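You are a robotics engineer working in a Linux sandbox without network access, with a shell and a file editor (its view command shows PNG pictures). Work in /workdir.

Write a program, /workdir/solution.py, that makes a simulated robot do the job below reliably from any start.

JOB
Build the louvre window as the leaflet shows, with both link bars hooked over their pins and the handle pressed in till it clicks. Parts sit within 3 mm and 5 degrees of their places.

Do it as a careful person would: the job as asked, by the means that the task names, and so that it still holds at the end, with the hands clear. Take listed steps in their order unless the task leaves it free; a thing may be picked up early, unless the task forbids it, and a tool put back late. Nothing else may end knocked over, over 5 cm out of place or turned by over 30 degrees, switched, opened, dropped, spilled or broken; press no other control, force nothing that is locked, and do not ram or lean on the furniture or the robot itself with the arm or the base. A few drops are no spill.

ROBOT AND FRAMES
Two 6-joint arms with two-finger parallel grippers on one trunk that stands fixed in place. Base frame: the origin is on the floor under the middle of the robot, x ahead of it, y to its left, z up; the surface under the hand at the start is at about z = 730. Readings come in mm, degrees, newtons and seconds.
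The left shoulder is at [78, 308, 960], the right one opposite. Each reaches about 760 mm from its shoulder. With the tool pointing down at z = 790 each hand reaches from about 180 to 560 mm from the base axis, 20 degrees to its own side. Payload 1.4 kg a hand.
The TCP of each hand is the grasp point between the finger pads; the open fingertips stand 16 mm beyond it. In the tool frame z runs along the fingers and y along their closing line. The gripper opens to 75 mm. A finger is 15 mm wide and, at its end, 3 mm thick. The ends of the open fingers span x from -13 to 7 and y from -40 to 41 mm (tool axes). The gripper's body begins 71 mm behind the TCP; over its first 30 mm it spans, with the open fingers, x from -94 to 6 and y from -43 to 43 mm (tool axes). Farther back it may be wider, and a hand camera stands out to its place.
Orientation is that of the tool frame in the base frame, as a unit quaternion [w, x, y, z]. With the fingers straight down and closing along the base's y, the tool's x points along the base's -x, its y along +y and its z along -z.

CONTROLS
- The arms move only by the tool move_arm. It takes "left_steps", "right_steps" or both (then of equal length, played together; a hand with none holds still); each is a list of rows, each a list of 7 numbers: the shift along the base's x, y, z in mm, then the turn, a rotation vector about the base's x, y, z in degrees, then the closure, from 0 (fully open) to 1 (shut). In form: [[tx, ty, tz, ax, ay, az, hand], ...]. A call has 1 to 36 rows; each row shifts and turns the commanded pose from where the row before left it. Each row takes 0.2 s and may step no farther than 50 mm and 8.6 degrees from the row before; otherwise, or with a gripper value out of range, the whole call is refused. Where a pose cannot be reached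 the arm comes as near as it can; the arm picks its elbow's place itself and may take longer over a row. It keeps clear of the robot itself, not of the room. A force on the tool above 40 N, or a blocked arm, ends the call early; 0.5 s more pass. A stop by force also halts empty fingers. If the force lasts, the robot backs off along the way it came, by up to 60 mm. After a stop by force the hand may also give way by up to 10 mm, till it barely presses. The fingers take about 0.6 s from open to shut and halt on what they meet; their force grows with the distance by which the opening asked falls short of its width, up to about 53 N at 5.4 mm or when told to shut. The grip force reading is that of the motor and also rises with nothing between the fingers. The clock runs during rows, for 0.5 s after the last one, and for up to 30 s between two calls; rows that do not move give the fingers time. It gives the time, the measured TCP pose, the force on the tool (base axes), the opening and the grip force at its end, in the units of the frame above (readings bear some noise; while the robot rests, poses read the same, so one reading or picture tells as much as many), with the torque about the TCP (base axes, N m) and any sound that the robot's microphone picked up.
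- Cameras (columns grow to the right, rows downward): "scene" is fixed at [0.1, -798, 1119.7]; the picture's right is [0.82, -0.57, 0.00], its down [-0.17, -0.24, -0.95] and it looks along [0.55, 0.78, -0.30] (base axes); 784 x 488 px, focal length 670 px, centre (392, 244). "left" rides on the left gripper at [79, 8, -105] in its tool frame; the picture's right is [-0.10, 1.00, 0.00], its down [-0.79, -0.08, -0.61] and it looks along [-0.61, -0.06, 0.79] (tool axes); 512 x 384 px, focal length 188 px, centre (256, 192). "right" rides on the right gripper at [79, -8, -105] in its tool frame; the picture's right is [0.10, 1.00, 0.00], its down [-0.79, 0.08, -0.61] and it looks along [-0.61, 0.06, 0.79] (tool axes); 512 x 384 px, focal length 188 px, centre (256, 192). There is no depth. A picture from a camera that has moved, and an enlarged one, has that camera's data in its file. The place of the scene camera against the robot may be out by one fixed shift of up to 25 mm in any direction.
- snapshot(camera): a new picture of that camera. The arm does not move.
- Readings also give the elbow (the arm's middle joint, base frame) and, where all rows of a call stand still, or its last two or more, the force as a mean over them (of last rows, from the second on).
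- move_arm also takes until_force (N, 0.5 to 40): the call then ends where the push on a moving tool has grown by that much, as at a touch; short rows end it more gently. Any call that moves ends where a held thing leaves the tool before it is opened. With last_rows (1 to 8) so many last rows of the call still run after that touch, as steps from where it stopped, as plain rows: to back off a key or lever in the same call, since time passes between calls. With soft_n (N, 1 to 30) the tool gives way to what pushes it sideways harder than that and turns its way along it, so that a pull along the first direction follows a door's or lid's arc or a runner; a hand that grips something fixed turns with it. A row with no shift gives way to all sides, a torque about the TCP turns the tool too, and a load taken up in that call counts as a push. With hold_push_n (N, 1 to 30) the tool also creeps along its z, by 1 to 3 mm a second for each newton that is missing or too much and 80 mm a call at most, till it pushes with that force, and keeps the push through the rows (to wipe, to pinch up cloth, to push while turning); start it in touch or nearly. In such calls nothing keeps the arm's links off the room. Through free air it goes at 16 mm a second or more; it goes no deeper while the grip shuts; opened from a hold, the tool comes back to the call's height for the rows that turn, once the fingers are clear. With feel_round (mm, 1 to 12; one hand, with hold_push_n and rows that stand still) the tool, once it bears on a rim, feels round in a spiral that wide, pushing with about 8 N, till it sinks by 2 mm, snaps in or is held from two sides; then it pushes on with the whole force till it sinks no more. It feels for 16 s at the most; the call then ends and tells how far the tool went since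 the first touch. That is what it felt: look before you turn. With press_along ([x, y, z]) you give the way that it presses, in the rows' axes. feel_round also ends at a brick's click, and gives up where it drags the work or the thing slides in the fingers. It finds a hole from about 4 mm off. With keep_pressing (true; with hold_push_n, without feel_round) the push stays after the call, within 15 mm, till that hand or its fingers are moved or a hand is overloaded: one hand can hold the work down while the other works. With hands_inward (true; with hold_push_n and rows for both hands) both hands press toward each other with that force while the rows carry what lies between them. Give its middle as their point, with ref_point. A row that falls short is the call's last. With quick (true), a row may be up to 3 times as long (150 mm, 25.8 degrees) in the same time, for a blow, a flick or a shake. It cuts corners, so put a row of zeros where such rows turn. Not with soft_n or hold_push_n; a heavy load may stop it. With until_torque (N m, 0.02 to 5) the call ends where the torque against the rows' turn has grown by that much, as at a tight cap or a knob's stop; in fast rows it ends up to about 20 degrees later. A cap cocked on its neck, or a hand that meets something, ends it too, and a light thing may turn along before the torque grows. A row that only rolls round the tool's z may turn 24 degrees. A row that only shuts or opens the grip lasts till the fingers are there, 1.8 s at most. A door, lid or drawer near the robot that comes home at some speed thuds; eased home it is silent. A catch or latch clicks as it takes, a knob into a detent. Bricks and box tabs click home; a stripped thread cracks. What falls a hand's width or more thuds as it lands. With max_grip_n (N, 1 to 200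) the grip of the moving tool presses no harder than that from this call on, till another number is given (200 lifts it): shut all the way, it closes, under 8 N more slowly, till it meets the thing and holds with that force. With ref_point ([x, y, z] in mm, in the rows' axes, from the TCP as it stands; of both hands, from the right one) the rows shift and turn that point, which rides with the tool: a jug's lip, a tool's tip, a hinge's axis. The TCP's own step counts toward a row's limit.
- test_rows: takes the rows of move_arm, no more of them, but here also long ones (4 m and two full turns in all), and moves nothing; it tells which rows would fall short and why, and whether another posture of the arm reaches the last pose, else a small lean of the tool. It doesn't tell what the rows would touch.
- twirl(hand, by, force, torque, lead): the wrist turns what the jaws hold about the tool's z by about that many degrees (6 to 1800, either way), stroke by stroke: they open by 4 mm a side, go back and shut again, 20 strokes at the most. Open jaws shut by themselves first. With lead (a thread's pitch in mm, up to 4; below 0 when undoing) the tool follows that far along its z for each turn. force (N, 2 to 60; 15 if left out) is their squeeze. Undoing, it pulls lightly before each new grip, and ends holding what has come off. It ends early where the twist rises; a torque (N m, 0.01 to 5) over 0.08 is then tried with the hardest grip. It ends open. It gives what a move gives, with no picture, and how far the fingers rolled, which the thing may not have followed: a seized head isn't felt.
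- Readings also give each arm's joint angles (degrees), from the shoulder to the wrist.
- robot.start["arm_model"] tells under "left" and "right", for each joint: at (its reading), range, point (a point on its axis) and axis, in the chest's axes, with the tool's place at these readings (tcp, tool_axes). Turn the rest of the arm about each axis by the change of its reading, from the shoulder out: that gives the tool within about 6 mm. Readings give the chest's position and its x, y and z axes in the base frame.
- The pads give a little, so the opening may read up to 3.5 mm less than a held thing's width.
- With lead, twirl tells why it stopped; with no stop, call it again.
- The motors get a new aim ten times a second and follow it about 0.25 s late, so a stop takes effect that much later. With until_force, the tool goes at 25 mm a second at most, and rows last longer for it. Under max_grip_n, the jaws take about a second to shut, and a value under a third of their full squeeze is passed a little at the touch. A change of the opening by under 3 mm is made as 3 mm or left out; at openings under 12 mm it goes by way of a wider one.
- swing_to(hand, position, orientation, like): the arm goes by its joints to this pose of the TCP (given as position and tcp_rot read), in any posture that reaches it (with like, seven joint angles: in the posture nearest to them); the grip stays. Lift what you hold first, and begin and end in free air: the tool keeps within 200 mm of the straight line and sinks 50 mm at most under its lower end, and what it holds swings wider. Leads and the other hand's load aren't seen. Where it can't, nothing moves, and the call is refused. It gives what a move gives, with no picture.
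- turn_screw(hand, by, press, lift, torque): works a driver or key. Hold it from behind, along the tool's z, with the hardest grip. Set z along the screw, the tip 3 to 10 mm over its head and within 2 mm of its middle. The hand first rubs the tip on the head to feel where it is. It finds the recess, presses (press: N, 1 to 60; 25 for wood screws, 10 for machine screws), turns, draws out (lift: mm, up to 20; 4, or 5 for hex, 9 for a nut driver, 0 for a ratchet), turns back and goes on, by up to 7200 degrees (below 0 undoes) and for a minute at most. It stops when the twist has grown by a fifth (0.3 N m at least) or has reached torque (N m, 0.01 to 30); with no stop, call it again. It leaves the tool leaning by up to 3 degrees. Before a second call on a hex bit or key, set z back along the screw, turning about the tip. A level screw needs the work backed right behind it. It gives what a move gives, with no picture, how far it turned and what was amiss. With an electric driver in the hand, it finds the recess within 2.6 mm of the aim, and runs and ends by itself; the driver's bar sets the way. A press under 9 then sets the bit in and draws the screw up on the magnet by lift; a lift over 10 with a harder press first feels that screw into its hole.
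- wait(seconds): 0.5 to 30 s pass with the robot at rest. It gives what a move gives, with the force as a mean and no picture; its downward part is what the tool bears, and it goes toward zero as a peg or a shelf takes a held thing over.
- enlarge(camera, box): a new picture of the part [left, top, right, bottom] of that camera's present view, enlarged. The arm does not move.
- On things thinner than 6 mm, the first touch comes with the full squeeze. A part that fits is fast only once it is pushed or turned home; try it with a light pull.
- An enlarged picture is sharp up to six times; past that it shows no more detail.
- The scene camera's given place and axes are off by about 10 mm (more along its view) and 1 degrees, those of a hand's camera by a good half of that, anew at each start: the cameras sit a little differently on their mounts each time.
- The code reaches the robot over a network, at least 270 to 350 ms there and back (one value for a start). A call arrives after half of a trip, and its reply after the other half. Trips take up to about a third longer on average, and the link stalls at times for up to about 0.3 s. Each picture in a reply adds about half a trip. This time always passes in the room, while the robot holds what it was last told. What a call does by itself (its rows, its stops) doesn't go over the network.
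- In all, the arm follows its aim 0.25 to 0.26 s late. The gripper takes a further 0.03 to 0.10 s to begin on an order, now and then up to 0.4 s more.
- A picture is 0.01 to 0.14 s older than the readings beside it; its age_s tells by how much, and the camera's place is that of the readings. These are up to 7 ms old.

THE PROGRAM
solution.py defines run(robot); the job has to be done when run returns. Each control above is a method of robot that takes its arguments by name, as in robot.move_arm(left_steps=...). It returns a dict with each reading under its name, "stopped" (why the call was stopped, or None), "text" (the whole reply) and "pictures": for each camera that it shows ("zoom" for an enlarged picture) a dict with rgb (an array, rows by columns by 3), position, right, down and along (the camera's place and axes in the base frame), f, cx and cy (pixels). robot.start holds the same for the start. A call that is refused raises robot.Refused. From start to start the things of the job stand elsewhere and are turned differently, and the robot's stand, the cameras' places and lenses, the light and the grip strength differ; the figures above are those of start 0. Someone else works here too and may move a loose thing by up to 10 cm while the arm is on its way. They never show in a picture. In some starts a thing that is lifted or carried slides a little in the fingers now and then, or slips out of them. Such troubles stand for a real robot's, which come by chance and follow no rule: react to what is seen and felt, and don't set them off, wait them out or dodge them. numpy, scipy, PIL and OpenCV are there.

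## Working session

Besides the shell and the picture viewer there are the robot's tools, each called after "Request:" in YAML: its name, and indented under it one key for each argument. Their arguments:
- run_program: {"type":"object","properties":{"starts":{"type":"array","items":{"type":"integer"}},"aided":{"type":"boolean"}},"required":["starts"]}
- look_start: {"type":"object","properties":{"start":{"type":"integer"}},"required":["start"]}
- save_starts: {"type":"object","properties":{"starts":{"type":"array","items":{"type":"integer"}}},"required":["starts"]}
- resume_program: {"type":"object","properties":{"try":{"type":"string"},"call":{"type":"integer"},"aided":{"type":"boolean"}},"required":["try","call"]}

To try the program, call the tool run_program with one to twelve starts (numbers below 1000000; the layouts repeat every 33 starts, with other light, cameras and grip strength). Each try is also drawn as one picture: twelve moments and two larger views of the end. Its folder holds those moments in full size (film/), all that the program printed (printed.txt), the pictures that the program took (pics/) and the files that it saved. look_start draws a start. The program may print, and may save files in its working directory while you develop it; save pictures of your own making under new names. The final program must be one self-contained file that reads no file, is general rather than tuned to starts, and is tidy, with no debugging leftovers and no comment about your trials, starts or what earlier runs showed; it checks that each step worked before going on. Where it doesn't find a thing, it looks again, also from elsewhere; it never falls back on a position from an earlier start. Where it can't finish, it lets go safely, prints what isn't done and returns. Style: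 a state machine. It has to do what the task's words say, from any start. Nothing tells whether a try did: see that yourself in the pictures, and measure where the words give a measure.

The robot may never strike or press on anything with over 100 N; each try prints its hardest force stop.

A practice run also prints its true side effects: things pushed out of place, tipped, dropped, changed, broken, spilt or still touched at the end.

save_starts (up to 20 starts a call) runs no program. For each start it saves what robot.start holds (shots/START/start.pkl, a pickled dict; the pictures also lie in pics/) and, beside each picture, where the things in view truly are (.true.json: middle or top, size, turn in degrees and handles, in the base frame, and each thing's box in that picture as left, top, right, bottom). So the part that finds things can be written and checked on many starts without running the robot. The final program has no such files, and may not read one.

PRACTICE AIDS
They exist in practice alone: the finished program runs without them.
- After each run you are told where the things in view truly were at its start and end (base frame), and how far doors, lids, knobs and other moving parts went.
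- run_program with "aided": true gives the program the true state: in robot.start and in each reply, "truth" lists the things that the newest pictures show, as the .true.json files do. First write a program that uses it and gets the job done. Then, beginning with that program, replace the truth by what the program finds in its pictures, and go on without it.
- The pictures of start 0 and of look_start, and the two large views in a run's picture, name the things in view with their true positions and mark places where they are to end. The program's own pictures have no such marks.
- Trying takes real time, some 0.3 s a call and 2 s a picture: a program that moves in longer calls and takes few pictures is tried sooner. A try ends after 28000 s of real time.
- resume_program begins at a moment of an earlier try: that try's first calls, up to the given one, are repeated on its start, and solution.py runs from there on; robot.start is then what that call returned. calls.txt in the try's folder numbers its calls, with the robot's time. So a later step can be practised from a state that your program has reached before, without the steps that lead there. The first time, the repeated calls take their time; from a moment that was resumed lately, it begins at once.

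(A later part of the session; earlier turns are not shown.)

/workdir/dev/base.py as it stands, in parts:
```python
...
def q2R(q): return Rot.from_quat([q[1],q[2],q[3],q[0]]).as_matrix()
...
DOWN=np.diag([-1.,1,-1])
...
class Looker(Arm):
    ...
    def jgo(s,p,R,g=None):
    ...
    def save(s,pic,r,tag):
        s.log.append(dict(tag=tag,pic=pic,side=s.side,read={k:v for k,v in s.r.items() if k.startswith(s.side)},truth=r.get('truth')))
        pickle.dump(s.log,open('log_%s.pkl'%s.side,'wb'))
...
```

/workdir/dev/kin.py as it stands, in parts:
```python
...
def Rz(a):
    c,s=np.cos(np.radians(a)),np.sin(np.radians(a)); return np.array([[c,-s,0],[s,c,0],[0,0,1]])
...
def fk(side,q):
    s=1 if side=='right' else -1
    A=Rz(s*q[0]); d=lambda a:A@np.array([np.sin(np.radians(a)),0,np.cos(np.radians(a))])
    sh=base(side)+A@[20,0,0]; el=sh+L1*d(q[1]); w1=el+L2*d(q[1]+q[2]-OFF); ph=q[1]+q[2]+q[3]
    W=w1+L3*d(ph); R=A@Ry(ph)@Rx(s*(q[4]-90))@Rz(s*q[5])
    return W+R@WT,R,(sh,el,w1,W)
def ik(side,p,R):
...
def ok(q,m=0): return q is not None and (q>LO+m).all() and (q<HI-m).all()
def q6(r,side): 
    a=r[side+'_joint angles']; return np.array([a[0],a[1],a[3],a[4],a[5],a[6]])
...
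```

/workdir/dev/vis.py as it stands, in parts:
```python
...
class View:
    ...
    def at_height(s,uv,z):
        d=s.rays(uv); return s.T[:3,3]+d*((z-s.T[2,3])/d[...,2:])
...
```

```bash
cd /workdir
cat > solution.py <<'E'
import sys; sys.path.insert(0,'/workdir/dev')
from base import *
def run(robot):
    sys.stdout=open('out.txt','w'); log=[]
    A={s:Looker(robot,s) for s in('left','right')}
    def rec(q,tag,r):
        log.append((tag,{s:np.array(q[s]) for s in q},{k:v for k,v in r.items() if k not in('truth','pictures')})); pickle.dump(log,open('dyn.pkl','wb'))
    def rows(q,n,hold=0,g=1.0):
        out={}
        for s in q:
            q0=ik(s,A[s].p,A[s].R); out[s+'_steps']=[]
            for k in range(1,n+1):
                p,R,_=fk(s,q0+(q[s]-q0)*k/n); out[s+'_steps']+=A[s].rows(p,R,g,step=4900,turn=850)
            out[s+'_steps']+=[[0,0,0,0,0,0,g]]*hold
        return out
    def go(q,n,tag,hold=0):
        r=robot.move_arm(**rows(q,n,hold)); rec(q,tag,r); 
        if r['stopped']: print(r['stopped'])
        return r
    print(robot.start['pictures']['left']['along'],robot.start['pictures']['left']['position'])
    for x,z in((300,900),(500,900)):
        q0={'left':ik('left',[x,250,z],Rz(40)@DOWN),'right':ik('right',[x,-250,z],Rz(-40)@DOWN)}
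        go({s:q0[s]-3 for s in q0},14,'far')
        for d in (0,0,.15,.3,.45,.6,.3,0,-.3,-.5,-.7,-.9,-1.1,-1.3,-1.5,-1.7,-1.4,-1.1,-.8,-.6,-.4,-.2,0,.2,.4,-1.5,.4,-1.5,2,-2):
            go({s:q0[s]+d for s in q0},1,'step %.2f'%d,1)
    q0={'left':ik('left',[300,250,950],DOWN),'right':ik('right',[300,-250,950],DOWN)}
    go(q0,10,'home')
    def frame(z,x): z=np.array(z,float)/np.linalg.norm(z); x=np.array(x,float); x-=z*(x@z); x/=np.linalg.norm(x); return np.c_[x,np.cross(z,x),z]
    c=np.array([380.,0,920])
    cases={'perp45':(frame([.3,1,-1],[0,1,1]),None,+1),'perp45b':(frame([.3,1,-1],[0,-1,-1]),None,-1),'face':(frame([0,1,0],[0,0,1]),frame([0,-1,0],[-1,0,0]),0),
           'down':(DOWN,DOWN,0),'vee':(frame([0,.5,-1],[-1,0,0]),frame([0,-.5,-1],[-1,0,0]),0),'horiz':(frame([.3,1,0],[0,0,1]),None,+1)}
    for name,(RR,RL,sg) in cases.items():
        if RL is None: RL=frame(-sg*RR[:,0],RR[:,1]*np.sign(-RR[0,1]))
        keep={s:(A[s].p,A[s].R) for s in A}
        d=-RL[:,2] if name not in('down','vee') else np.array([0,1.,0])
        q={'right':ik('right',c,RR),'left':ik('left',c+d*(250 if name in('down','vee') else 120),RL)}
        print('==',name,q,[ok(v) for v in q.values()])
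        if not all(ok(v) for v in q.values()): continue
        R=rows(q,6); st=10 if name in('down','vee') else 5
        for k in range(24): R['left_steps'].append([*map(float,-d*st),0,0,0,.6]); R['right_steps'].append([0,0,0,0,0,0,.6])
        t=time.time()
        try: r=robot.test_rows(**R); print({k:v for k,v in r.items() if k not in('truth','pictures')},time.time()-t)
        except robot.Refused as e: print('refused',e)
        for s in A: A[s].p,A[s].R=keep[s]
E
cat > tmp/d2.py <<'E'
import sys,pickle; sys.path.insert(0,'dev')
from base import *
np.set_printoptions(suppress=True,linewidth=220,precision=2,floatmode='fixed',sign=' ')
L=pickle.load(open(sys.argv[1],'rb'))
for tag,qc,r in L:
    o=[]
    for s in qc:
        p=np.array(r[s+'_position']); q=ik(s,p,q2R(r[s+'_tcp_rot'])); d=float(tag.split()[1]) if tag.startswith('step') else 0
        o.append(np.round((q-qc[s]+d)*100).astype(int).tolist())
    print(tag,*o)
E
```

```text
(no output)
```

Request:
run_program:
  starts: [19]
  aided: true

```text
start 19: the program crashed; ended at 4 s after 2 calls; force stops 0; side effects: none; picture: runs/011_start19/film.png
truly, at the start (base frame, mm): louvre frame middle [343.0, 47.0, 761.0], turned -90.0 degrees; glass slat middle [412.0, 350.0, 786.0], turned 0.0 degrees; glass slat middle [412.0, 295.0, 786.0], turned 0.0 degrees; glass slat middle [412.0, 240.0, 786.0], turned 0.0 degrees; slat clip middle [383.0, -393.0, 738.0], turned 19.0 degrees; slat clip middle [672.0, -212.0, 738.0], turned 79.0 degrees; slat clip middle [360.0, -268.0, 748.0], turned -120.0 degrees; slat clip middle [266.0, -207.0, 739.0], turned -91.0 degrees; slat clip middle [344.0, -393.0, 738.0], turned -160.0 degrees; slat clip middle [238.0, -293.0, 738.0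], turned -9.0 degrees; link bar middle [412.0, -297.0, 748.0], turned -90.0 degrees; link bar middle [412.0, -337.0, 748.0], turned -90.0 degrees; louvre handle middle [504.0, -207.0, 776.0], turned 90.0 degrees; blue mailer left inner wall middle [307.0, -495.0, 731.0], turned to 0.0 degrees (shut 90.0, open 0.0); blue mailer left wall top middle [307.0, -526.0, 731.0], turned to 0.0 degrees (shut 90.0, open 0.0); louvre leaflet middle [674.0, 66.0, 863.0], turned -92.0 degrees
truly, at the end (base frame, mm): louvre frame middle [343.0, 47.0, 761.0], turned -90.0 degrees; glass slat middle [412.0, 350.0, 786.0], turned 0.0 degrees; glass slat middle [412.0, 295.0, 786.0], turned 0.0 degrees; glass slat middle [412.0, 240.0, 786.0], turned 0.0 degrees; slat clip middle [383.0, -393.0, 738.0], turned 19.0 degrees; slat clip middle [672.0, -212.0, 738.0], turned 79.0 degrees; slat clip middle [360.0, -268.0, 748.0], turned -120.0 degrees; slat clip middle [266.0, -207.0, 739.0], turned -91.0 degrees; slat clip middle [344.0, -393.0, 738.0], turned -160.0 degrees; slat clip middle [238.0, -293.0, 738.0], turned -9.0 degrees; link bar middle [412.0, -297.0, 748.0], turned -90.0 degrees; link bar middle [412.0, -337.0, 748.0], turned -90.0 degrees; louvre handle middle [504.0, -207.0, 776.0], turned 90.0 degrees; blue mailer left inner wall middle [307.0, -495.0, 731.0], turned to 0.0 degrees (shut 90.0, open 0.0); blue mailer left wall top middle [307.0, -526.0, 731.0], turned to 0.0 degrees (shut 90.0, open 0.0); blue mailer left outer wall middle [307.0, -556.0, 731.0], turned to -0.0 degrees (shut 90.0, open 0.0)
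truly, parts that move: blue mailer left inner wall turns from 90 (shut) to 0 (open) degrees: 0 at the start, 0 to 0 on the way, 0 at the end; blue mailer left wall top turns from 90 (shut) to 0 (open) degrees: 0 at the start, 0 to 0 on the way, 0 at the end; blue mailer left outer wall turns from 90 (shut) to 0 (open) degrees: -0 at the start, -0 to -0 on the way, -0 at the end
Traceback (most recent call last):
  File "solution.py", line 25, in run
    go({s:q0[s]+d for s in q0},1,'step %.2f'%d,1)
    ~~^^^^^^^^^^^^^^^^^^^^^^^^^^^^^^^^^^^^^^^^^^^
  File "solution.py", line 17, in go
    r=robot.move_arm(**rows(q,n,hold)); rec(q,tag,r);
Refused: row 1 steps farther than a row can; nothing moved
```

```bash
cd /workdir; python tmp/d2.py runs/011_start19/dyn.pkl; cut -c1-900 runs/011_start19/out.txt
```

```text
far [53, 16, 22, -9, 68, 8] [16, 72, -78, 48, 34, -12]
[ 0.606  -0.0489 -0.7939] [ 240.3  103.7 1068.6]
```

```bash
cd /workdir; python - <<'E'
s=open('solution.py').read()
s=s.replace("go({s:q0[s]+d for s in q0},1,'step %.2f'%d,1)","go({s:q0[s]+d for s in q0},3 if abs(d-last)>1.6 else 1,'step %.2f'%d,1); last=d")
s=s.replace("14,'far')","14,'far'); last=-3")
open('solution.py','w').write(s)
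E
```

```text
(no output)
```

Request:
run_program:
  starts: [19]

```text
start 19: the program ran to its end; ended at 89 s after 66 calls; force stops 0; side effects: none; picture: runs/012_start19/film.png
truly, at the start (base frame, mm): louvre frame middle [343.0, 47.0, 761.0], turned -90.0 degrees; glass slat middle [412.0, 350.0, 786.0], turned 0.0 degrees; glass slat middle [412.0, 295.0, 786.0], turned 0.0 degrees; glass slat middle [412.0, 240.0, 786.0], turned 0.0 degrees; slat clip middle [383.0, -393.0, 738.0], turned 19.0 degrees; slat clip middle [672.0, -212.0, 738.0], turned 79.0 degrees; slat clip middle [360.0, -268.0, 748.0], turned -120.0 degrees; slat clip middle [266.0, -207.0, 739.0], turned -91.0 degrees; slat clip middle [344.0, -393.0, 738.0], turned -160.0 degrees; slat clip middle [238.0, -293.0, 738.0], turned -9.0 degrees; link bar middle [412.0, -297.0, 748.0], turned -90.0 degrees; link bar middle [412.0, -337.0, 748.0], turned -90.0 degrees; louvre handle middle [504.0, -207.0, 776.0], turned 90.0 degrees; blue mailer left inner wall middle [307.0, -495.0, 731.0], turned to 0.0 degrees (shut 90.0, open 0.0); blue mailer left wall top middle [307.0, -526.0, 731.0], turned to 0.0 degrees (shut 90.0, open 0.0); louvre leaflet middle [674.0, 66.0, 863.0], turned -92.0 degrees
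truly, at the end (base frame, mm): louvre frame middle [343.0, 47.0, 761.0], turned -90.0 degrees; glass slat middle [412.0, 350.0, 786.0], turned 0.0 degrees; glass slat middle [412.0, 295.0, 786.0], turned 0.0 degrees; glass slat middle [412.0, 240.0, 786.0], turned 0.0 degrees; slat clip middle [383.0, -393.0, 738.0], turned 19.0 degrees; slat clip middle [672.0, -212.0, 738.0], turned 79.0 degrees; slat clip middle [360.0, -268.0, 748.0], turned -120.0 degrees; slat clip middle [266.0, -207.0, 739.0], turned -91.0 degrees; slat clip middle [344.0, -393.0, 738.0], turned -160.0 degrees; slat clip middle [238.0, -293.0, 738.0], turned -9.0 degrees; link bar middle [412.0, -297.0, 748.0], turned -90.0 degrees; link bar middle [412.0, -337.0, 748.0], turned -90.0 degrees; louvre handle middle [504.0, -207.0, 776.0], turned 90.0 degrees; blue mailer left inner wall middle [307.0, -495.0, 731.0], turned to 0.0 degrees (shut 90.0, open 0.0); blue mailer left wall top middle [307.0, -526.0, 731.0], turned to 0.0 degrees (shut 90.0, open 0.0); blue mailer left outer wall middle [307.0, -556.0, 731.0], turned to -0.0 degrees (shut 90.0, open 0.0)
truly, parts that move: blue mailer left inner wall turns from 90 (shut) to 0 (open) degrees: 0 at the start, 0 to 0 on the way, 0 at the end; blue mailer left wall top turns from 90 (shut) to 0 (open) degrees: 0 at the start, 0 to 0 on the way, 0 at the end; blue mailer left outer wall turns from 90 (shut) to 0 (open) degrees: -0 at the start, -0 to -0 on the way, -0 at the end; blue mailer left lid wing turns from 90 (shut) to 0 (open) degrees: 0 at the start, 0 to 0 on the way, 0 at the end
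```

```bash
cd /workdir; python tmp/d2.py runs/012_start19/dyn.pkl; cut -c1-900 runs/012_start19/out.txt
```

```text
far [20, 28, 26, -30, 16, -20] [-14, 77, -80, 55, 14, -55]
step 0.00 [-3, -43, 9, -78, -24, 11] [-71, -37, -29, 7, -49, -46]
step 0.00 [-3, -45, 13, -80, -24, 11] [-70, -38, -25, 4, -49, -46]
step 0.15 [13, -33, 31, -49, -2, 11] [-59, -47, 0, 3, -43, -35]
step 0.30 [31, -17, 46, -30, 26, 55] [-14, 6, 10, 24, 7, -15]
step 0.45 [46, -5, 54, 7, 37, 59] [-5, 14, 48, 25, -2, -6]
step 0.60 [39, -8, 75, 30, 44, 64] [38, 5, 82, 25, 49, 26]
step 0.30 [31, -14, 79, 16, 38, 55] [25, 7, 78, 22, 39, 24]
step 0.00 [12, -4, 47, 22, 33, 37] [1, 9, 62, 21, 34, 15]
step -0.30 [-14, -13, 26, 6, 16, 10] [-20, 7, 30, -6, -14, -7]
step -0.50 [-22, -27, 13, -32, -17, -23] [-24, 5, 9, -50, -22, -10]
step -0.70 [-52, -77, 15, -54, -36, -38] [-34, -16, -28, -52, -19, -21]
step -0.90 [-82, -71, -48, -47, -65, -67] [-97, -41, -30, -115, -81, -71]
step -1.10 [-95, -122, -42, -119, -76, -79] [-105, -54, -49, -119, -78, -79]
step -1.30 [-113, -121, -51, -150, -110, -96] [-123, -63, -73, -132, -72, -122]
step -1.50 [-155, -109, -107, -141, -134, -112] [-126, -106, -98, -150, -98, -131]
step -1.70 [-177, -117, -119, -155, -158, -144] [-156, -107, -121, -158, -147, -148]
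step -1.40 [-149, -140, -111, -158, -137, -116] [-155, -125, -114, -162, -153, -147]
step -1.10 [-128, -131, -117, -130, -124, -111] [-131, -123, -114, -135, -140, -138]
step -0.80 [-86, -123, -91, -90, -92, -70] [-126, -116, -104, -90, -141, -135]
step -0.60 [-75, -127, -59, -92, -90, -71] [-53, -97, -104, -68, -69, -74]
step -0.40 [-38, -108, -31, -79, -66, -60] [-64, -67, -74, -56, -76, -86]
step -0.20 [-15, -96, -26, -46, -38, -52] [-54, -59, -54, -3, -61, -29]
step 0.00 [10, -70, 15, -41, -19, 23] [-19, -49, 2, -3, -28, -6]
step 0.20 [13, -40, 27, -2, -6, 27] [-5, -38, 12, 1, -27, -6]
step 0.40 [20, -18, 32, 31, 17, 33] [33, -4, 16, 13, 26, 20]
step -1.50 [-142, -145, -54, -124, -112, -151] [-133, -91, -115, -120, -122, -127]
step 0.40 [9, 0, -8, 43, 22, -4] [-22, -43, 17, 42, -20, -34]
step -1.50 [-123, -100, -119, -103, -110, -107] [-124, -126, -95, -106, -121, -107]
step 2.00 [165, 165, 190, 157, 157, 174] [192, 130, 161, 216, 170, 202]
step -2.00 [-168, -181, -97, -230, -171, -143] [-160, -167, -166, -160, -164, -136]
far [28, -63, 40, 8, 33, 28] [10, -98, 115, -43, 0, 49]
step 0.00 [-15, -106, 67, -72, -29, -38] [2, -117, 126, -71, -61, -25]
step 0.00 [-12, -88, 35, -43, -22, -35] [5, -111, 116, -63, -50, -21]
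step 0.15 [2, -83, 128, -41, 11, -21] [18, -89, 117, -22, -15, 32]
step 0.30 [5, -54, 105, -15, -3, -22] [13, -60, 105, 12, -12, 26]
step 0.45 [10, -52, 128, 1, 5, 23] [35, -44, 79, 25, 24, 49]
step 0.60 [33, -29, 127, 33, 44, 47] [48, -52, 119, -2, 35, 46]
step 0.30 [25, -26, 107, -2, 41, 49] [32, -54, 118, -15, 29, 45]
step 0.00 [16, -2, 62, 15, 30, 40] [22, -56, 85, -16, 32, 46]
step -0.30 [-7, -21, 81, -71, 4, -19] [-12, -55, -20, -6, -16, 22]
step -0.50 [-35, -11, 2, -62, -21, -36] [-39, -74, 6, -63, -46, -40]
step -0.70 [-63, -7, -62, -46, -40, -49] [-42, -59, -49, -47, -48, -43]
step -0.90 [-95, -20, -62, -60, -79, -80] [-63, -59, -91, -52, -42, -49]
step -1.10 [-113, -19, -90, -88, -94, -98] [-101, -55, -144, -45, -88, -86]
step -1.30 [-130, -32, -156, -86, -102, -103] [-119, -55, -144, -111, -100, -125]
step -1.50 [-138, -74, -132, -137, -125, -132] [-139, -68, -125, -142, -103, -133]
step -1.70 [-155, -89, -194, -137, -133, -148] [-163, -87, -132, -190, -137, -130]
step -1.40 [-143, -96, -173, -125, -130, -147] [-155, -106, -80, -172, -132, -159]
step -1.10 [-131, -115, -128, -116, -131, -135] [-138, -101, -66, -162, -118, -132]
step -0.80 [-111, -120, -60, -98, -112, -121] [-112, -94, -54, -124, -127, -121]
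step -0.60 [-86, -131, 25, -133, -103, -107] [-93, -61, -102, -43, -116, -114]
step -0.40 [-63, -111, 27, -95, -76, -49] [-60, -63, 10, -90, -78, -46]
step -0.20 [-42, -41, -45, 7, -42, -43] [-47, -67, 19, -29, -68, -33]
step 0.00 [-33, -37, -22, -20, -42, -45] [-15, -60, 12, -12, -25, -28]
step 0.20 [-9, -8, -21, 25, -11, -32] [-7, -44, -8, 7, -19, -19]
step 0.40 [24, 20, -8, 59, 20, -13] [1, -31, 20, 42, -13, -22]
step -1.50 [-153, -37, -165, -86, -110, -137] [-140, -29, -153, -104, -135, -134]
step 0.40 [17, -35, 49, 42, 14, 15] [47, -33, 3, 44, 32, 35]
step -1.50 [-127, -80, -88, -153, -95, -100] [-124, -60, -138, -142, -113, -129]
step 2.00 [179, 87, 220, 184, 167, 188] [174, 127, 230, 190, 180, 174]
step -2.00 [-196, -54, -283, -101, -152, -162] [-196, -161, -153, -236, -160, -197]
home [-67, 20, -47, 9, -32, -10] [-34, 82, -69, 15, -40, 23]
[ 0.606  -0.0489 -0.7939] [ 240.3  103.7 1068.6]
== perp45 {'right': array([ 28.32091623,  13.21661038, 128.06842959,   2.26906003,
        59.30470078, 133.62338327]), 'left': array([15.98701759, 19.00294966, 86.90736099, 58.69109265, 47.1752016 ,
       10.07970939])} [np.False_, np.True_]
== perp45b {'right': array([ 37.12117627,  12.4289154 , 113.49463187,  13.95524473,
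        64.76635045, -38.55724332]), 'left': array([15.98701759, 19.00294966, 86.90736099, 58.69109265, 47.1752016 ,
       10.07970939])} [np.True_, np.True_]
{'stopped': None, 'text': 'every row is in reach', 'every row is in reach': ''} 0.70526123046875
== face {'right': array([ 22.67578185,  51.59402935, 131.65146592, -93.24549527,
        22.67578185, 180.        ]), 'left': array([  2.15544464,  42.45007709, 129.8769708 , -82.32704789,
         2.15544464,  90.        ])} [np.False_, np.True_]
== down {'right': array([39.49452214, 49.63589096, 47.47138305, 82.89272599, 90.        ,
       39.49452214]), 'left': array([ 7.8213521 , 22.05499877, 91.86199277, 66.08300846, 90.        ,
        7.8213521 ])} [np.True_, np.True_]
{'stopped': None, 'text': 'left hand would fall short: row 18, 19, 20, 21, 22, 23, 24, 25, 26, 27, 28, 29, 30 (row 18: the arm would meet the other arm; short by 6.0 mm and 0.0 degrees; another posture of the arm reaches the last pose)', 'left hand would fall short': 'row 18, 19, 20, 21, 22, 23, 24, 25, 26, 27, 28, 29, 30 (row 18: the arm would meet the other arm; short by 6.0 mm and 0.0 degrees; another posture of the arm reaches the last pose)'} 0.8267960548400879
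== vee {'right': array([31.79304316, 32.25500886, 81.33285133, 51.65419551, 67.65936859,
       34.72283087]), 'left': array([-3.83052185, 22.83576102, 94.8501678 , 64.22719437, 63.49892973,
       -4.28106096])} [np.True_, np.True_]
{'stopped': None, 'text': 'every row is in reach', 'every row is in reach': ''} 1.313016653060913
== horiz {'right': array([  27.33544705,   50.45598835,  141.27004508, -101.72603343,
         44.03469128,  180.        ]), 'left': None} [np.False_, False]
```

```bash
cd /workdir; cat > tmp/d3.py <<'E'
import sys,pickle; sys.path.insert(0,'dev')
from base import *
np.set_printoptions(suppress=True,linewidth=220,precision=1,floatmode='fixed',sign=' ')
L=pickle.load(open(sys.argv[1],'rb'))
for tag,qc,r in L:
    o=[]
    for s in qc:
        p=np.array(r[s+'_position']); pc,Rc,_=fk(s,qc[s]); q=ik(s,p,q2R(r[s+'_tcp_rot']))
        o+=[p-pc, np.round((q6(r,s)-q)*10).astype(int).tolist() if s=='left' else '']
    print(tag,*o)
E
python tmp/d3.py runs/012_start19/dyn.pkl | awk 'NR<26 || (NR>31 && NR<58)'
```

```text
far [-0.5 -0.4 -2.5] [1, -1, 0, 0, 0, 1] [ 1.3 -1.3 -0.1] 
step 0.00 [ 3.2 -0.9  1.1] [0, 0, 0, 0, 0, 0] [ 2.0 -1.7  2.8] 
step 0.00 [ 3.1 -0.9  1.0] [0, 0, 0, 0, 0, 0] [ 1.9 -1.7  2.7] 
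step 0.15 [ 2.3 -0.6  1.0] [0, 0, 1, -1, 0, 1] [ 2.3 -1.5  3.2] 
step 0.30 [ 2.2 -0.5  0.9] [-1, 0, 0, 0, -1, -1] [ 1.7 -1.3  1.7] 
step 0.45 [ 1.7 -0.5  1.4] [0, 0, 0, 0, 0, 0] [ 1.1 -0.9  1.2] 
step 0.60 [ 1.3  0.2  2.0] [0, 0, 0, 0, 0, -1] [ 0.8 -0.7  1.2] 
step 0.30 [-1.6  0.2 -0.2] [1, 1, -1, 1, 0, 0] [-2.1 -0.7 -0.9] 
step 0.00 [-3.4  0.5 -1.6] [0, 0, 0, 0, 0, 0] [-4.3 -1.2 -2.6] 
step -0.30 [-4.7  0.8 -2.8] [0, -1, 1, 0, -1, 1] [-4.7 -0.3 -3.6] 
step -0.50 [-4.6 -0.1 -3.3] [0, 1, -1, 1, 0, 1] [-3.9  0.3 -4.5] 
step -0.70 [-5.2  0.4 -3.0] [0, 0, -1, 1, 1, -1] [-3.5  0.1 -3.9] 
step -0.90 [-4.2  0.5 -2.3] [1, -1, 0, 0, 0, 0] [-2.6 -0.6 -4.4] 
step -1.10 [-3.2  0.3 -2.3] [0, 0, 0, 1, 0, 0] [-3.4 -0.7 -4.8] 
step -1.30 [-3.5 -0.2 -3.6] [0, 0, 0, 1, 0, 1] [-3.6 -1.5 -5.3] 
step -1.50 [-2.8  0.6 -3.5] [0, -1, 1, 0, 0, -1] [-3.2 -0.5 -4.2] 
step -1.70 [-3.6  0.7 -4.3] [0, -1, 0, 1, 0, 0] [-3.6 -0.1 -4.7] 
step -1.40 [-0.7  0.4 -1.2] [-1, 0, -1, 0, 0, -1] [-0.6 -0.4 -1.6] 
step -1.10 [ 1.5  0.3  1.2] [-1, -1, 0, 0, -1, 0] [ 1.3 -0.1  0.8] 
step -0.80 [ 1.5 -0.2  2.2] [-1, 0, 0, -1, -1, -1] [ 2.1 -0.5  2.7] 
step -0.60 [ 1.9 -0.3  2.7] [-1, 1, -1, 1, -1, -1] [ 2.9  0.7  3.2] 
step -0.40 [ 1.6 -0.8  2.3] [-1, 0, -1, 0, 0, 1] [ 2.7 -0.1  2.4] 
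step -0.20 [ 1.9 -0.7  3.2] [0, 1, -1, 1, 0, 1] [ 1.7 -0.2  3.1] 
step 0.00 [ 1.6 -1.2  2.1] [0, 0, -1, 1, 0, 0] [ 0.6 -0.0  2.0] 
step 0.20 [ 1.2 -0.6  2.1] [0, -1, 0, 1, 1, 0] [ 1.8  0.3  2.7] 
far [-1.5 -1.5  2.9] [0, 0, -1, 1, 0, -1] [-1.7  1.1  2.6] 
step 0.00 [ 1.3  0.5  5.0] [0, 1, -2, 2, 1, 1] [-1.1  1.7  3.7] 
step 0.00 [ 1.2  0.4  5.0] [0, -1, 1, -1, 0, 1] [-1.1  1.7  3.6] 
step 0.15 [-1.3  1.1  2.6] [0, 1, -2, 1, -1, 0] [-1.5  1.2  3.7] 
step 0.30 [-0.3  1.3  3.2] [0, 0, -1, 0, 0, 0] [-1.2 -0.2  3.8] 
step 0.45 [-0.3  1.7  3.9] [0, -1, 1, -1, -1, 0] [ 0.5 -0.1  5.2] 
step 0.60 [-0.4  1.7  3.9] [0, 0, -1, 1, 0, 0] [ 1.5 -0.2  5.7] 
step 0.30 [-1.0  0.7  0.9] [0, 1, -1, 1, 0, 0] [-0.7  0.2  2.5] 
step 0.00 [-3.0 -0.4 -2.3] [-1, -1, 2, -1, -1, 0] [-2.1  0.9  0.6] 
step -0.30 [-2.9 -0.7 -5.4] [-1, 0, -1, 0, 1, 0] [-1.0  1.2  1.5] 
step -0.50 [-2.0 -0.3 -5.1] [0, 0, 0, 0, 0, 0] [-1.5  0.7 -0.5] 
step -0.70 [-1.8  0.3 -5.0] [0, 0, 0, -1, -1, -1] [-1.9  1.6 -1.6] 
step -0.90 [-2.9  0.7 -6.3] [0, 0, -1, 0, 0, 0] [-1.8  0.9 -2.4] 
step -1.10 [-2.4  0.7 -7.6] [0, -2, 2, -1, 0, 1] [-1.8  0.1 -2.6] 
step -1.30 [-1.5  0.7 -6.4] [0, -2, 3, -1, 0, 0] [-0.9  0.0 -5.2] 
step -1.50 [-1.8 -0.3 -6.6] [0, 0, 1, -1, 0, -1] [-1.9 -0.4 -7.5] 
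step -1.70 [-1.1 -0.2 -5.3] [0, -1, 1, -1, -1, 0] [-1.1 -0.2 -8.1] 
step -1.40 [ 0.3  0.5 -2.0] [0, -1, 1, -2, 0, 0] [-1.2 -1.5 -5.2] 
step -1.10 [ 1.0  1.2  1.2] [1, 1, -1, 0, 1, 0] [ 0.5 -2.1 -2.6] 
step -0.80 [ 0.3  1.7  2.3] [0, 0, -1, 1, 0, 0] [ 0.9 -1.3  0.1] 
step -0.60 [ 0.3  1.1  1.8] [0, 1, -3, 2, 1, 0] [ 0.9 -1.3  2.1] 
step -0.40 [ 0.4  0.8  2.6] [0, 1, -3, 2, 1, 0] [ 0.4 -0.5 -0.3] 
step -0.20 [ 0.1  1.2  2.8] [0, 1, -3, 1, 0, 0] [-0.6 -0.8  2.2] 
step 0.00 [ 2.1  1.5  3.7] [0, 1, -1, 2, 0, 0] [ 0.6 -0.6  4.0] 
step 0.20 [ 1.7  1.6  3.8] [0, -1, 1, -1, 0, 0] [ 2.3 -1.1  5.9] 
step 0.40 [ 1.2  0.8  3.5] [-1, 1, -2, 1, 0, 0] [ 1.4 -1.7  6.2] 
```

```bash
cd /workdir; cat > tmp/d4.py <<'E'
import sys,pickle; sys.path.insert(0,'dev')
from base import *
np.set_printoptions(suppress=True,linewidth=220,precision=1,floatmode='fixed',sign=' ')
L=pickle.load(open(sys.argv[1],'rb'))
for tag,qc,r in L:
    o=[]
    for s in qc:
        d=float(tag.split()[1]) if tag.startswith('step') else 0
        p=np.array(r[s+'_position']); q=q6(r,s)
        o+=[' '.join('%3d'%a for a in np.round((q-qc[s]+d)*10)),p-fk(s,q)[0],'|']
    print('%-10s'%tag,*o)
E
python tmp/d4.py runs/012_start19/dyn.pkl | awk 'NR<32 && NR>1 || (NR>32 && NR<58)'
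```

```text
step 0.00    0  -5   1  -8  -2   1 [ 0.3 -0.2  0.0] |  -6  -4  -3   0  -4  -4 [ 0.1 -0.0  0.1] |
step 0.00    0  -5   1  -8  -2   1 [ 0.2 -0.2 -0.1] |  -6  -4  -3   1  -4  -4 [ 0.4 -0.0 -0.0] |
step 0.15    2  -4   4  -6   0   2 [ 0.4  0.1  0.3] |  -6  -4  -2   1  -4  -4 [-0.4  0.3 -0.3] |
step 0.30    3  -2   4  -3   2   5 [ 0.0 -0.1 -0.2] |  -2   0   1   2   0  -1 [ 0.1  0.2 -0.1] |
step 0.45    5  -1   5   0   4   6 [-0.1 -0.1 -0.1] |   0   1   5   2   0   0 [ 0.3  0.0  0.2] |
step 0.60    4  -1   7   3   4   6 [ 0.1 -0.1 -0.0] |   4   1   7   3   4   3 [ 0.0 -0.2 -0.1] |
step 0.30    4  -1   7   2   4   6 [ 0.1  0.2  0.0] |   3   1   7   2   4   3 [-0.1 -0.1  0.1] |
step 0.00    2  -1   4   2   3   4 [-0.1  0.3 -0.3] |   0   0   6   1   3   1 [-0.2  0.1 -0.2] |
step -0.30  -1  -2   3   0   1   2 [ 0.3  0.2  0.1] |  -2   0   3  -1  -2  -1 [ 0.2  0.0 -0.1] |
step -0.50  -2  -2   0  -3  -2  -1 [-0.3  0.1 -0.0] |  -2   0   0  -4  -2  -1 [ 0.2  0.1 -0.4] |
step -0.70  -5  -8   0  -5  -3  -4 [-0.3 -0.3 -0.4] |  -3  -2  -3  -6  -2  -2 [-0.0 -0.0  0.0] |
step -0.90  -7  -8  -5  -5  -6  -6 [ 0.1  0.2 -0.2] |  -9  -4  -4 -11  -8  -7 [ 0.1 -0.1 -0.1] |
step -1.10  -9 -12  -5 -11  -8  -8 [ 0.4  0.1 -0.0] | -10  -6  -5 -12  -8  -7 [ 0.2 -0.1 -0.1] |
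step -1.30 -11 -12  -6 -14 -11  -8 [ 0.3  0.0 -0.1] | -12  -7  -8 -13  -8 -12 [ 0.0 -0.2 -0.4] |
step -1.50 -15 -12 -10 -15 -13 -12 [ 0.4 -0.2  0.1] | -12 -11 -10 -16 -10 -12 [-0.2 -0.2 -0.0] |
step -1.70 -17 -13 -12 -15 -16 -14 [ 0.5  0.2 -0.4] | -15 -11 -13 -16 -15 -14 [-0.2 -0.2 -0.3] |
step -1.40 -15 -14 -12 -16 -14 -12 [-0.2 -0.2 -0.2] | -15 -12 -13 -15 -15 -14 [ 0.0  0.0 -0.2] |
step -1.10 -13 -14 -12 -13 -13 -11 [ 0.1 -0.1 -0.3] | -13 -12 -13 -13 -14 -13 [-0.3  0.1 -0.3] |
step -0.80  -9 -13  -9 -10 -10  -8 [-0.0 -0.2 -0.0] | -12 -12 -11 -10 -14 -13 [-0.4 -0.1 -0.1] |
step -0.60  -8 -12  -7  -9 -10  -8 [-0.0 -0.2  0.0] |  -6 -10 -10  -7  -8  -8 [ 0.5  0.2  0.2] |
step -0.40  -4 -11  -4  -8  -7  -5 [-0.2 -0.1 -0.2] |  -6  -7  -8  -5  -8  -8 [ 0.3 -0.1 -0.2] |
step -0.20  -1  -9  -4  -4  -4  -4 [-0.1  0.2 -0.1] |  -5  -6  -6  -1  -7  -4 [-0.2 -0.2 -0.1] |
step 0.00    1  -7   0  -4  -2   3 [-0.4 -0.0 -0.3] |  -2  -6   0  -1  -3  -1 [-0.1  0.2 -0.2] |
step 0.20    2  -5   2   0   0   3 [ 0.0 -0.0 -0.4] |   0  -4   1   0  -3   0 [ 0.2 -0.1  0.0] |
step 0.40    2  -2   2   3   2   3 [-0.4 -0.3 -0.3] |   3  -1   1   2   2   3 [ 0.2  0.1 -0.3] |
step -1.50 -14 -14  -6 -12 -11 -15 [ 0.2 -0.1  0.2] | -12  -9 -12 -12 -12 -12 [ 0.2 -0.4  0.1] |
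step 0.40    1  -1  -1   4   2   0 [ 0.0 -0.0 -0.3] |  -2  -4   1   5  -2  -3 [ 0.3  0.1  0.0] |
step -1.50 -12 -10 -13 -11 -11 -10 [-0.5  0.0 -0.2] | -12 -13 -10 -10 -13 -11 [ 0.4 -0.2 -0.2] |
step 2.00   18  16  19  15  16  18 [ 0.2  0.3  0.1] |  20  13  16  21  18  21 [ 0.1  0.1  0.2] |
step -2.00 -16 -19  -9 -24 -17 -14 [ 0.3  0.1  0.2] | -15 -17 -17 -16 -16 -13 [ 0.2 -0.2 -0.0] |
step 0.00   -1 -10   5  -5  -2  -3 [ 0.2 -0.0 -0.2] |   0 -12  13  -7  -6  -3 [ 0.1  0.4  0.1] |
step 0.00   -1 -10   5  -5  -2  -2 [ 0.1 -0.1 -0.2] |   0 -12  13  -7  -6  -3 [ 0.1  0.4 -0.0] |
step 0.15    0  -8  11  -3   0  -2 [-0.3 -0.0 -0.5] |   2  -9  11  -2  -2   2 [-0.2 -0.0 -0.3] |
step 0.30    1  -6  10  -1   0  -2 [-0.1  0.1 -0.5] |   2  -6  10   2  -2   3 [ 0.1 -0.6 -0.2] |
step 0.45    1  -6  14  -1   0   3 [-0.1  0.0  0.0] |   4  -6  10   1   3   4 [ 0.1  0.1 -0.2] |
step 0.60    4  -3  12   4   4   5 [-0.0  0.5 -0.3] |   5  -6  12   0   3   4 [ 0.0 -0.1 -0.4] |
step 0.30    3  -2  10   1   4   5 [ 0.2  0.2  0.2] |   4  -6  12  -2   2   4 [-0.2 -0.6 -0.3] |
step 0.00    1  -1   8   1   2   4 [ 0.3 -0.3  0.2] |   2  -6   8  -1   2   4 [-0.0  0.0 -0.5] |
step -0.30  -1  -2   7  -7   1  -2 [-0.5 -0.6 -0.2] |  -1  -6  -2   0  -2   2 [ 0.2 -0.1 -0.3] |
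step -0.50  -3  -1   0  -6  -2  -3 [-0.1  0.2  0.1] |  -4  -6  -2  -4  -5  -4 [-0.0  0.1 -0.0] |
step -0.70  -6  -1  -6  -5  -5  -6 [-0.1  0.2 -0.0] |  -4  -6  -5  -5  -5  -4 [-0.2 -0.0  0.0] |
step -0.90  -9  -2  -7  -6  -8  -8 [-0.3  0.2 -0.2] |  -6  -6  -9  -5  -5  -5 [ 0.1 -0.3  0.0] |
step -1.10 -11  -4  -7 -10  -9  -9 [ 0.0 -0.1 -0.6] | -10  -6 -14  -5  -9  -8 [-0.2  0.0 -0.1] |
step -1.30 -13  -5 -13 -10 -10 -10 [ 0.2 -0.3 -0.2] | -12  -7 -13 -11 -10 -12 [ 0.4  0.3 -0.4] |
step -1.50 -14  -8 -12 -15 -12 -14 [-0.2 -0.6  0.3] | -14  -7 -13 -13 -11 -13 [ 0.2  0.1 -0.3] |
step -1.70 -15 -10 -18 -15 -14 -15 [-0.1  0.4 -0.1] | -16  -8 -14 -18 -13 -14 [ 0.2  0.2  0.4] |
step -1.40 -14 -11 -16 -14 -13 -14 [-0.3  0.1 -0.3] | -15 -10 -10 -15 -13 -15 [ 0.1 -0.2 -0.3] |
step -1.10 -12 -11 -14 -11 -12 -13 [-0.2  0.4  0.0] | -14 -10  -7 -16 -13 -14 [-0.1  0.1 -0.1] |
step -0.80 -11 -12  -7  -9 -11 -12 [-0.1 -0.2 -0.3] | -11 -10  -6 -12 -12 -12 [-0.2  0.3 -0.5] |
step -0.60  -8 -12   0 -11  -9 -10 [-0.0 -0.0 -0.1] |  -9  -7  -9  -5 -12 -11 [ 0.0 -0.2 -0.1] |
step -0.40  -6 -10   0  -7  -7  -5 [ 0.0 -0.1 -0.2] |  -6  -7   1  -9  -7  -4 [-0.2  0.4 -0.4] |
step -0.20  -4  -3  -7   2  -4  -4 [-0.4 -0.1 -0.1] |  -4  -7   1  -2  -7  -4 [ 0.0 -0.4 -0.5] |
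step 0.00   -3  -3  -3   0  -4  -4 [ 0.5 -0.0  0.2] |  -1  -6   1  -1  -2  -2 [-0.1 -0.1  0.0] |
step 0.20   -1  -2  -1   2  -1  -3 [ 0.0 -0.3 -0.3] |  -1  -6   2  -1  -2  -2 [ 0.1  0.4  0.1] |
step 0.40    2   3  -3   7   2  -1 [-0.4 -0.5 -0.0] |   0  -3   2   4  -1  -2 [-0.2  0.3  0.2] |
```

```bash
cd /workdir; cat > solution.py <<'E'
import sys; sys.path.insert(0,'/workdir/dev')
from base import *
def run(robot):
    sys.stdout=open('out.txt','w')
    A=Looker(robot,'right'); p=np.array([400,-300,880.]); R=Rz(-20)@DOWN
    A.jgo(p,R)
    for k in range(14):
        d=[0,0,0] if k<2 else [0,.4,0] if k<8 else [0,1.5,0]
        A.go(A.p+d,R,hold=1); print(A.r['right_joint angles'])
        r=robot.enlarge(camera='right',box=[192,60,320,156]); A.save(r['pictures']['zoom'],r,str(k))
E
cat > tmp/j1.py <<'E'
import sys,pickle; sys.path.insert(0,'dev')
from base import *; from vis import *
np.set_printoptions(suppress=True,linewidth=220,precision=2,floatmode='fixed',sign=' ')
L=pickle.load(open(sys.argv[1],'rb')); V=[View(l['pic']) for l in L]
g=[cv2.cvtColor(v.rgb,cv2.COLOR_RGB2GRAY) for v in V]
for k in range(1,len(V)):
    p0=cv2.goodFeaturesToTrack(g[k-1],200,0.01,8); p1,st,_=cv2.calcOpticalFlowPyrLK(g[k-1],g[k],p0,None); p0=p0[st>0];p1=p1[st>0]
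    pred=V[k].px(V[k-1].at_height(p0,735))
    print(k,'seen',np.median(p1-p0,0),'read',np.median(pred-p0,0),L[k]['read']['right_joint angles'],L[k]['read']['right_position'])
E
```

```text
(no output)
```

Request:
run_program:
  starts: [19]

```text
start 19: the program ran to its end; ended at 25 s after 29 calls; force stops 0; side effects: none; picture: runs/013_start19/film.png
truly, at the start (base frame, mm): louvre frame middle [343.0, 47.0, 761.0], turned -90.0 degrees; glass slat middle [412.0, 350.0, 786.0], turned 0.0 degrees; glass slat middle [412.0, 295.0, 786.0], turned 0.0 degrees; glass slat middle [412.0, 240.0, 786.0], turned 0.0 degrees; slat clip middle [383.0, -393.0, 738.0], turned 19.0 degrees; slat clip middle [672.0, -212.0, 738.0], turned 79.0 degrees; slat clip middle [360.0, -268.0, 748.0], turned -120.0 degrees; slat clip middle [266.0, -207.0, 739.0], turned -91.0 degrees; slat clip middle [344.0, -393.0, 738.0], turned -160.0 degrees; slat clip middle [238.0, -293.0, 738.0], turned -9.0 degrees; link bar middle [412.0, -297.0, 748.0], turned -90.0 degrees; link bar middle [412.0, -337.0, 748.0], turned -90.0 degrees; louvre handle middle [504.0, -207.0, 776.0], turned 90.0 degrees; blue mailer left inner wall middle [307.0, -495.0, 731.0], turned to 0.0 degrees (shut 90.0, open 0.0); blue mailer left wall top middle [307.0, -526.0, 731.0], turned to 0.0 degrees (shut 90.0, open 0.0); louvre leaflet middle [674.0, 66.0, 863.0], turned -92.0 degrees
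truly, at the end (base frame, mm): louvre frame middle [343.0, 47.0, 761.0], turned -90.0 degrees; glass slat middle [412.0, 350.0, 786.0], turned 0.0 degrees; glass slat middle [412.0, 295.0, 786.0], turned 0.0 degrees; glass slat middle [412.0, 240.0, 786.0], turned 0.0 degrees; slat clip middle [383.0, -393.0, 738.0], turned 19.0 degrees; slat clip middle [672.0, -212.0, 738.0], turned 79.0 degrees; slat clip middle [360.0, -268.0, 748.0], turned -120.0 degrees; slat clip middle [266.0, -207.0, 739.0], turned -91.0 degrees; slat clip middle [344.0, -393.0, 738.0], turned -160.0 degrees; slat clip middle [238.0, -293.0, 738.0], turned -9.0 degrees; link bar middle [412.0, -297.0, 748.0], turned -90.0 degrees; link bar middle [412.0, -337.0, 748.0], turned -90.0 degrees; louvre handle middle [504.0, -207.0, 776.0], turned 90.0 degrees; blue mailer left inner wall middle [307.0, -495.0, 731.0], turned to 0.0 degrees (shut 90.0, open 0.0); blue mailer left wall top middle [307.0, -526.0, 731.0], turned to 0.0 degrees (shut 90.0, open 0.0); blue mailer left back ear middle [390.0, -563.0, 731.0], turned to 0.0 degrees (shut 90.0, open 0.0)
truly, parts that move: blue mailer left inner wall turns from 90 (shut) to 0 (open) degrees: 0 at the start, 0 to 0 on the way, 0 at the end; blue mailer left wall top turns from 90 (shut) to 0 (open) degrees: 0 at the start, 0 to 0 on the way, 0 at the end; blue mailer left back ear turns from 90 (shut) to 0 (open) degrees: 0 at the start, 0 to 0 on the way, 0 at the end
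```

```bash
cd /workdir; python tmp/j1.py runs/013_start19/log_right.pkl
```

```text
1 seen [ 0.08 -0.54] read [-0.12 -0.52] [-2.4, 26.7, 0.0, 93.9, 59.5, 89.8, 17.0] [397.6, -300.9, 882.7]
2 seen [-0.11 -0.35] read [-0.03 -0.15] [-2.4, 26.7, 0.0, 93.9, 59.5, 89.8, 17.0] [397.7, -300.9, 882.7]
3 seen [-0.32 -0.23] read [-3.15  0.29] [-2.3, 26.7, 0.0, 93.9, 59.5, 89.8, 17.2] [397.9, -300.0, 882.6]
4 seen [-0.76 -0.27] read [-2.82 -0.91] [-2.2, 26.7, 0.0, 93.9, 59.5, 89.8, 17.4] [397.9, -299.2, 882.6]
5 seen [-0.63 -0.20] read [-0.96  0.67] [-2.1, 26.7, 0.0, 93.8, 59.5, 89.8, 17.6] [398.1, -298.7, 882.6]
6 seen [-0.14 -0.08] read [-0.08 -0.34] [-2.1, 26.7, 0.0, 93.8, 59.5, 89.8, 17.6] [398.3, -298.6, 882.6]
7 seen [-0.17 -0.08] read [-0.01 -0.06] [-2.1, 26.8, 0.0, 93.8, 59.5, 89.8, 17.6] [398.3, -298.6, 882.5]
8 seen [-4.07 -4.18] read [-4.10 -4.28] [-2.0, 26.8, 0.0, 93.8, 59.3, 89.8, 17.8] [399.1, -297.7, 882.2]
9 seen [-5.64  0.43] read [-6.21  0.08] [-1.7, 26.8, 0.0, 93.8, 59.2, 89.8, 18.0] [399.6, -296.0, 882.3]
10 seen [-4.29  0.17] read [-3.66 -0.48] [-1.5, 26.8, 0.0, 93.8, 59.1, 89.8, 18.2] [399.8, -294.8, 882.2]
11 seen [-5.78  1.77] read [-5.68  2.65] [-1.3, 26.8, 0.0, 93.8, 59.2, 89.8, 18.5] [399.8, -292.9, 882.2]
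12 seen [-4.46  1.65] read [-4.45  0.76] [-1.1, 26.8, 0.0, 93.8, 59.2, 89.8, 18.7] [399.8, -291.5, 882.3]
13 seen [-6.32  1.81] read [-6.07  2.03] [-0.7, 26.8, 0.0, 93.8, 59.2, 89.8, 19.0] [399.7, -289.4, 882.1]
```

```bash
cd /workdir; cat tmp/f5.py; cat tmp/f4.py | head -40
```

```text
import sys,pickle; sys.path.insert(0,'dev')
from calib import *; from kin import *; from base import q2R
from scipy.optimize import least_squares
np.set_printoptions(suppress=True,linewidth=200,precision=2)
exec(open('tmp/f3.py').read().split("O=[o")[1].split('\n',1)[1].split('for s in (9')[0])
S=frame_shape(FG); O=pickle.load(open('tmp/camfits.pkl','rb')); ims=[]
for s in (9,17,19,22):
  for side in ('right','left'):
    E=[e for e in pickle.load(open(f'runs/007_start{s}/log_{side}.pkl','rb')) if e['tag'].startswith('frame') and any(t['name']=='louvre frame' for t in e['truth'])]
    D=[o for o in O if o['start']==s and o['side']==side]; V=[]
    for e,o in zip(E,D):
        v=View(e['pic']); finger_mask(v,side); v.T=o['T']; V.append(v)
        r=o['read']; o['tool']=pose(q2R(r[side+'_tcp_rot']),r[side+'_position']); o['qq']=ik(side,o['tool'][:3,3],o['tool'][:3,:3]); o['tau']=axes(side,o['qq']); o['mount']=inv(o['tool'])@o['T0']
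    def model(x,o):
        dq=x[:6].copy(); dq[1:5]+=x[15:19]*o['tau'][1:5]
        p,R,_=fk(side,o['qq']+dq); T=pose(R,p)@o['mount']@nudge(np.eye(4),x[6:12])
        return nudge(T,np.r_[x[12:14],0,0,0,x[14]],o['F'][:3,3])
    def res(x,D): return np.r_[np.ravel([gap(o['T'],model(x,o))*[1,1,1,4,4,4] for o in D]),x[:6]*.05,x[6:9]*.1,x[9:12]*.5,x[12:14]*2,x[14]*2,x[15:]*.5]
    for it in range(3):
        f=least_squares(res,np.zeros(19),args=([o for o in D if o['q'][0]>.7],),loss='soft_l1')
        for v,o in zip(V,D):
            v.T=model(f.x,o); o['q']=fit_cam(v,[(S,o['F'])],(3,3,2,2,1.5,1.5),sig=(9,9,9,3,3,3)); o['T']=v.T
    R=np.array([gap(o['T'],model(f.x,o)) for o in D])
    print(s,side,'rms',np.sqrt((R**2).mean(0)),'dq',f.x[:6],'mount',f.x[6:12],'fr',f.x[12:15],'k',f.x[15:]); print('      q',np.sort([o['q'][0] for o in D])[::3])
    k=np.argmin([o['q'][0] for o in D]); ims.append(draw(V[k],[(S,D[k]['F'])],1))
pickle.dump(O,open('tmp/camfits2.pkl','wb')); show(ims[:6],3)
import sys,pickle; sys.path.insert(0,'dev')
from calib import *
np.set_printoptions(suppress=True,linewidth=200,precision=4)
S=frame_shape(FG); O=pickle.load(open('tmp/camfits.pkl','rb'))
for s in (9,17,19,22):
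  for side in ('right','left'):
    E=[e for e in pickle.load(open(f'runs/007_start{s}/log_{side}.pkl','rb')) if e['tag'].startswith('frame') and any(t['name']=='louvre frame' for t in e['truth'])]
    D=[o for o in O if o['start']==s and o['side']==side]; V=[]
    for e,o in zip(E,D):
        v=View(e['pic']); finger_mask(v,side); v.T=o['T']; V.append(v)
    lens=np.zeros(4); T=D[0]['F']
    for reach in (3,3,3,2,2,2,1.5,1.5,1.5):
        H=np.eye(4); b=np.zeros(4); res=[]
        for v,o in zip(V,D):
            v.lens=lens; o['q']=fit_cam(v,[(S,T)],(reach,reach),sig=(99,)*6); o['T']=v.T
            i,uv,n,L,rim=outline(v,S,T); d,amp=edges(v,uv,n,L,reach); k=np.isfinite(d); i=i[k]; d=d[k]; n=n[k]
            P=put(T,S.P[i]); J=jac(v,P,n,v.T[:3,3]); Q=put(inv(v.T),P); m=Q[:,:2]/Q[:,2:]; mn=(m*n).sum(1)
            G=np.c_[mn,mn*(m*m).sum(1),n]*v.f
            w=np.minimum(amp[k]/15,1)/(1+(d/(reach*.3))**2)**2; sw=np.sqrt(w)[:,None]
            Q=np.linalg.qr(J*sw)[0]; G=G*sw; r=d*sw[:,0]; G-=Q@(Q.T@G); r-=Q@(Q.T@r)
            H+=G.T@G; b+=G.T@r; res.append(np.median(np.abs(d)))
        lens=lens+np.linalg.solve(H,b)
    print(s,side,'lens',lens,'res',np.round(np.median(res),3),'q',np.round(np.sort([o['q'][0] for o in D])[::3],2))
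pickle.dump(O,open('tmp/camfits.pkl','wb'))
```

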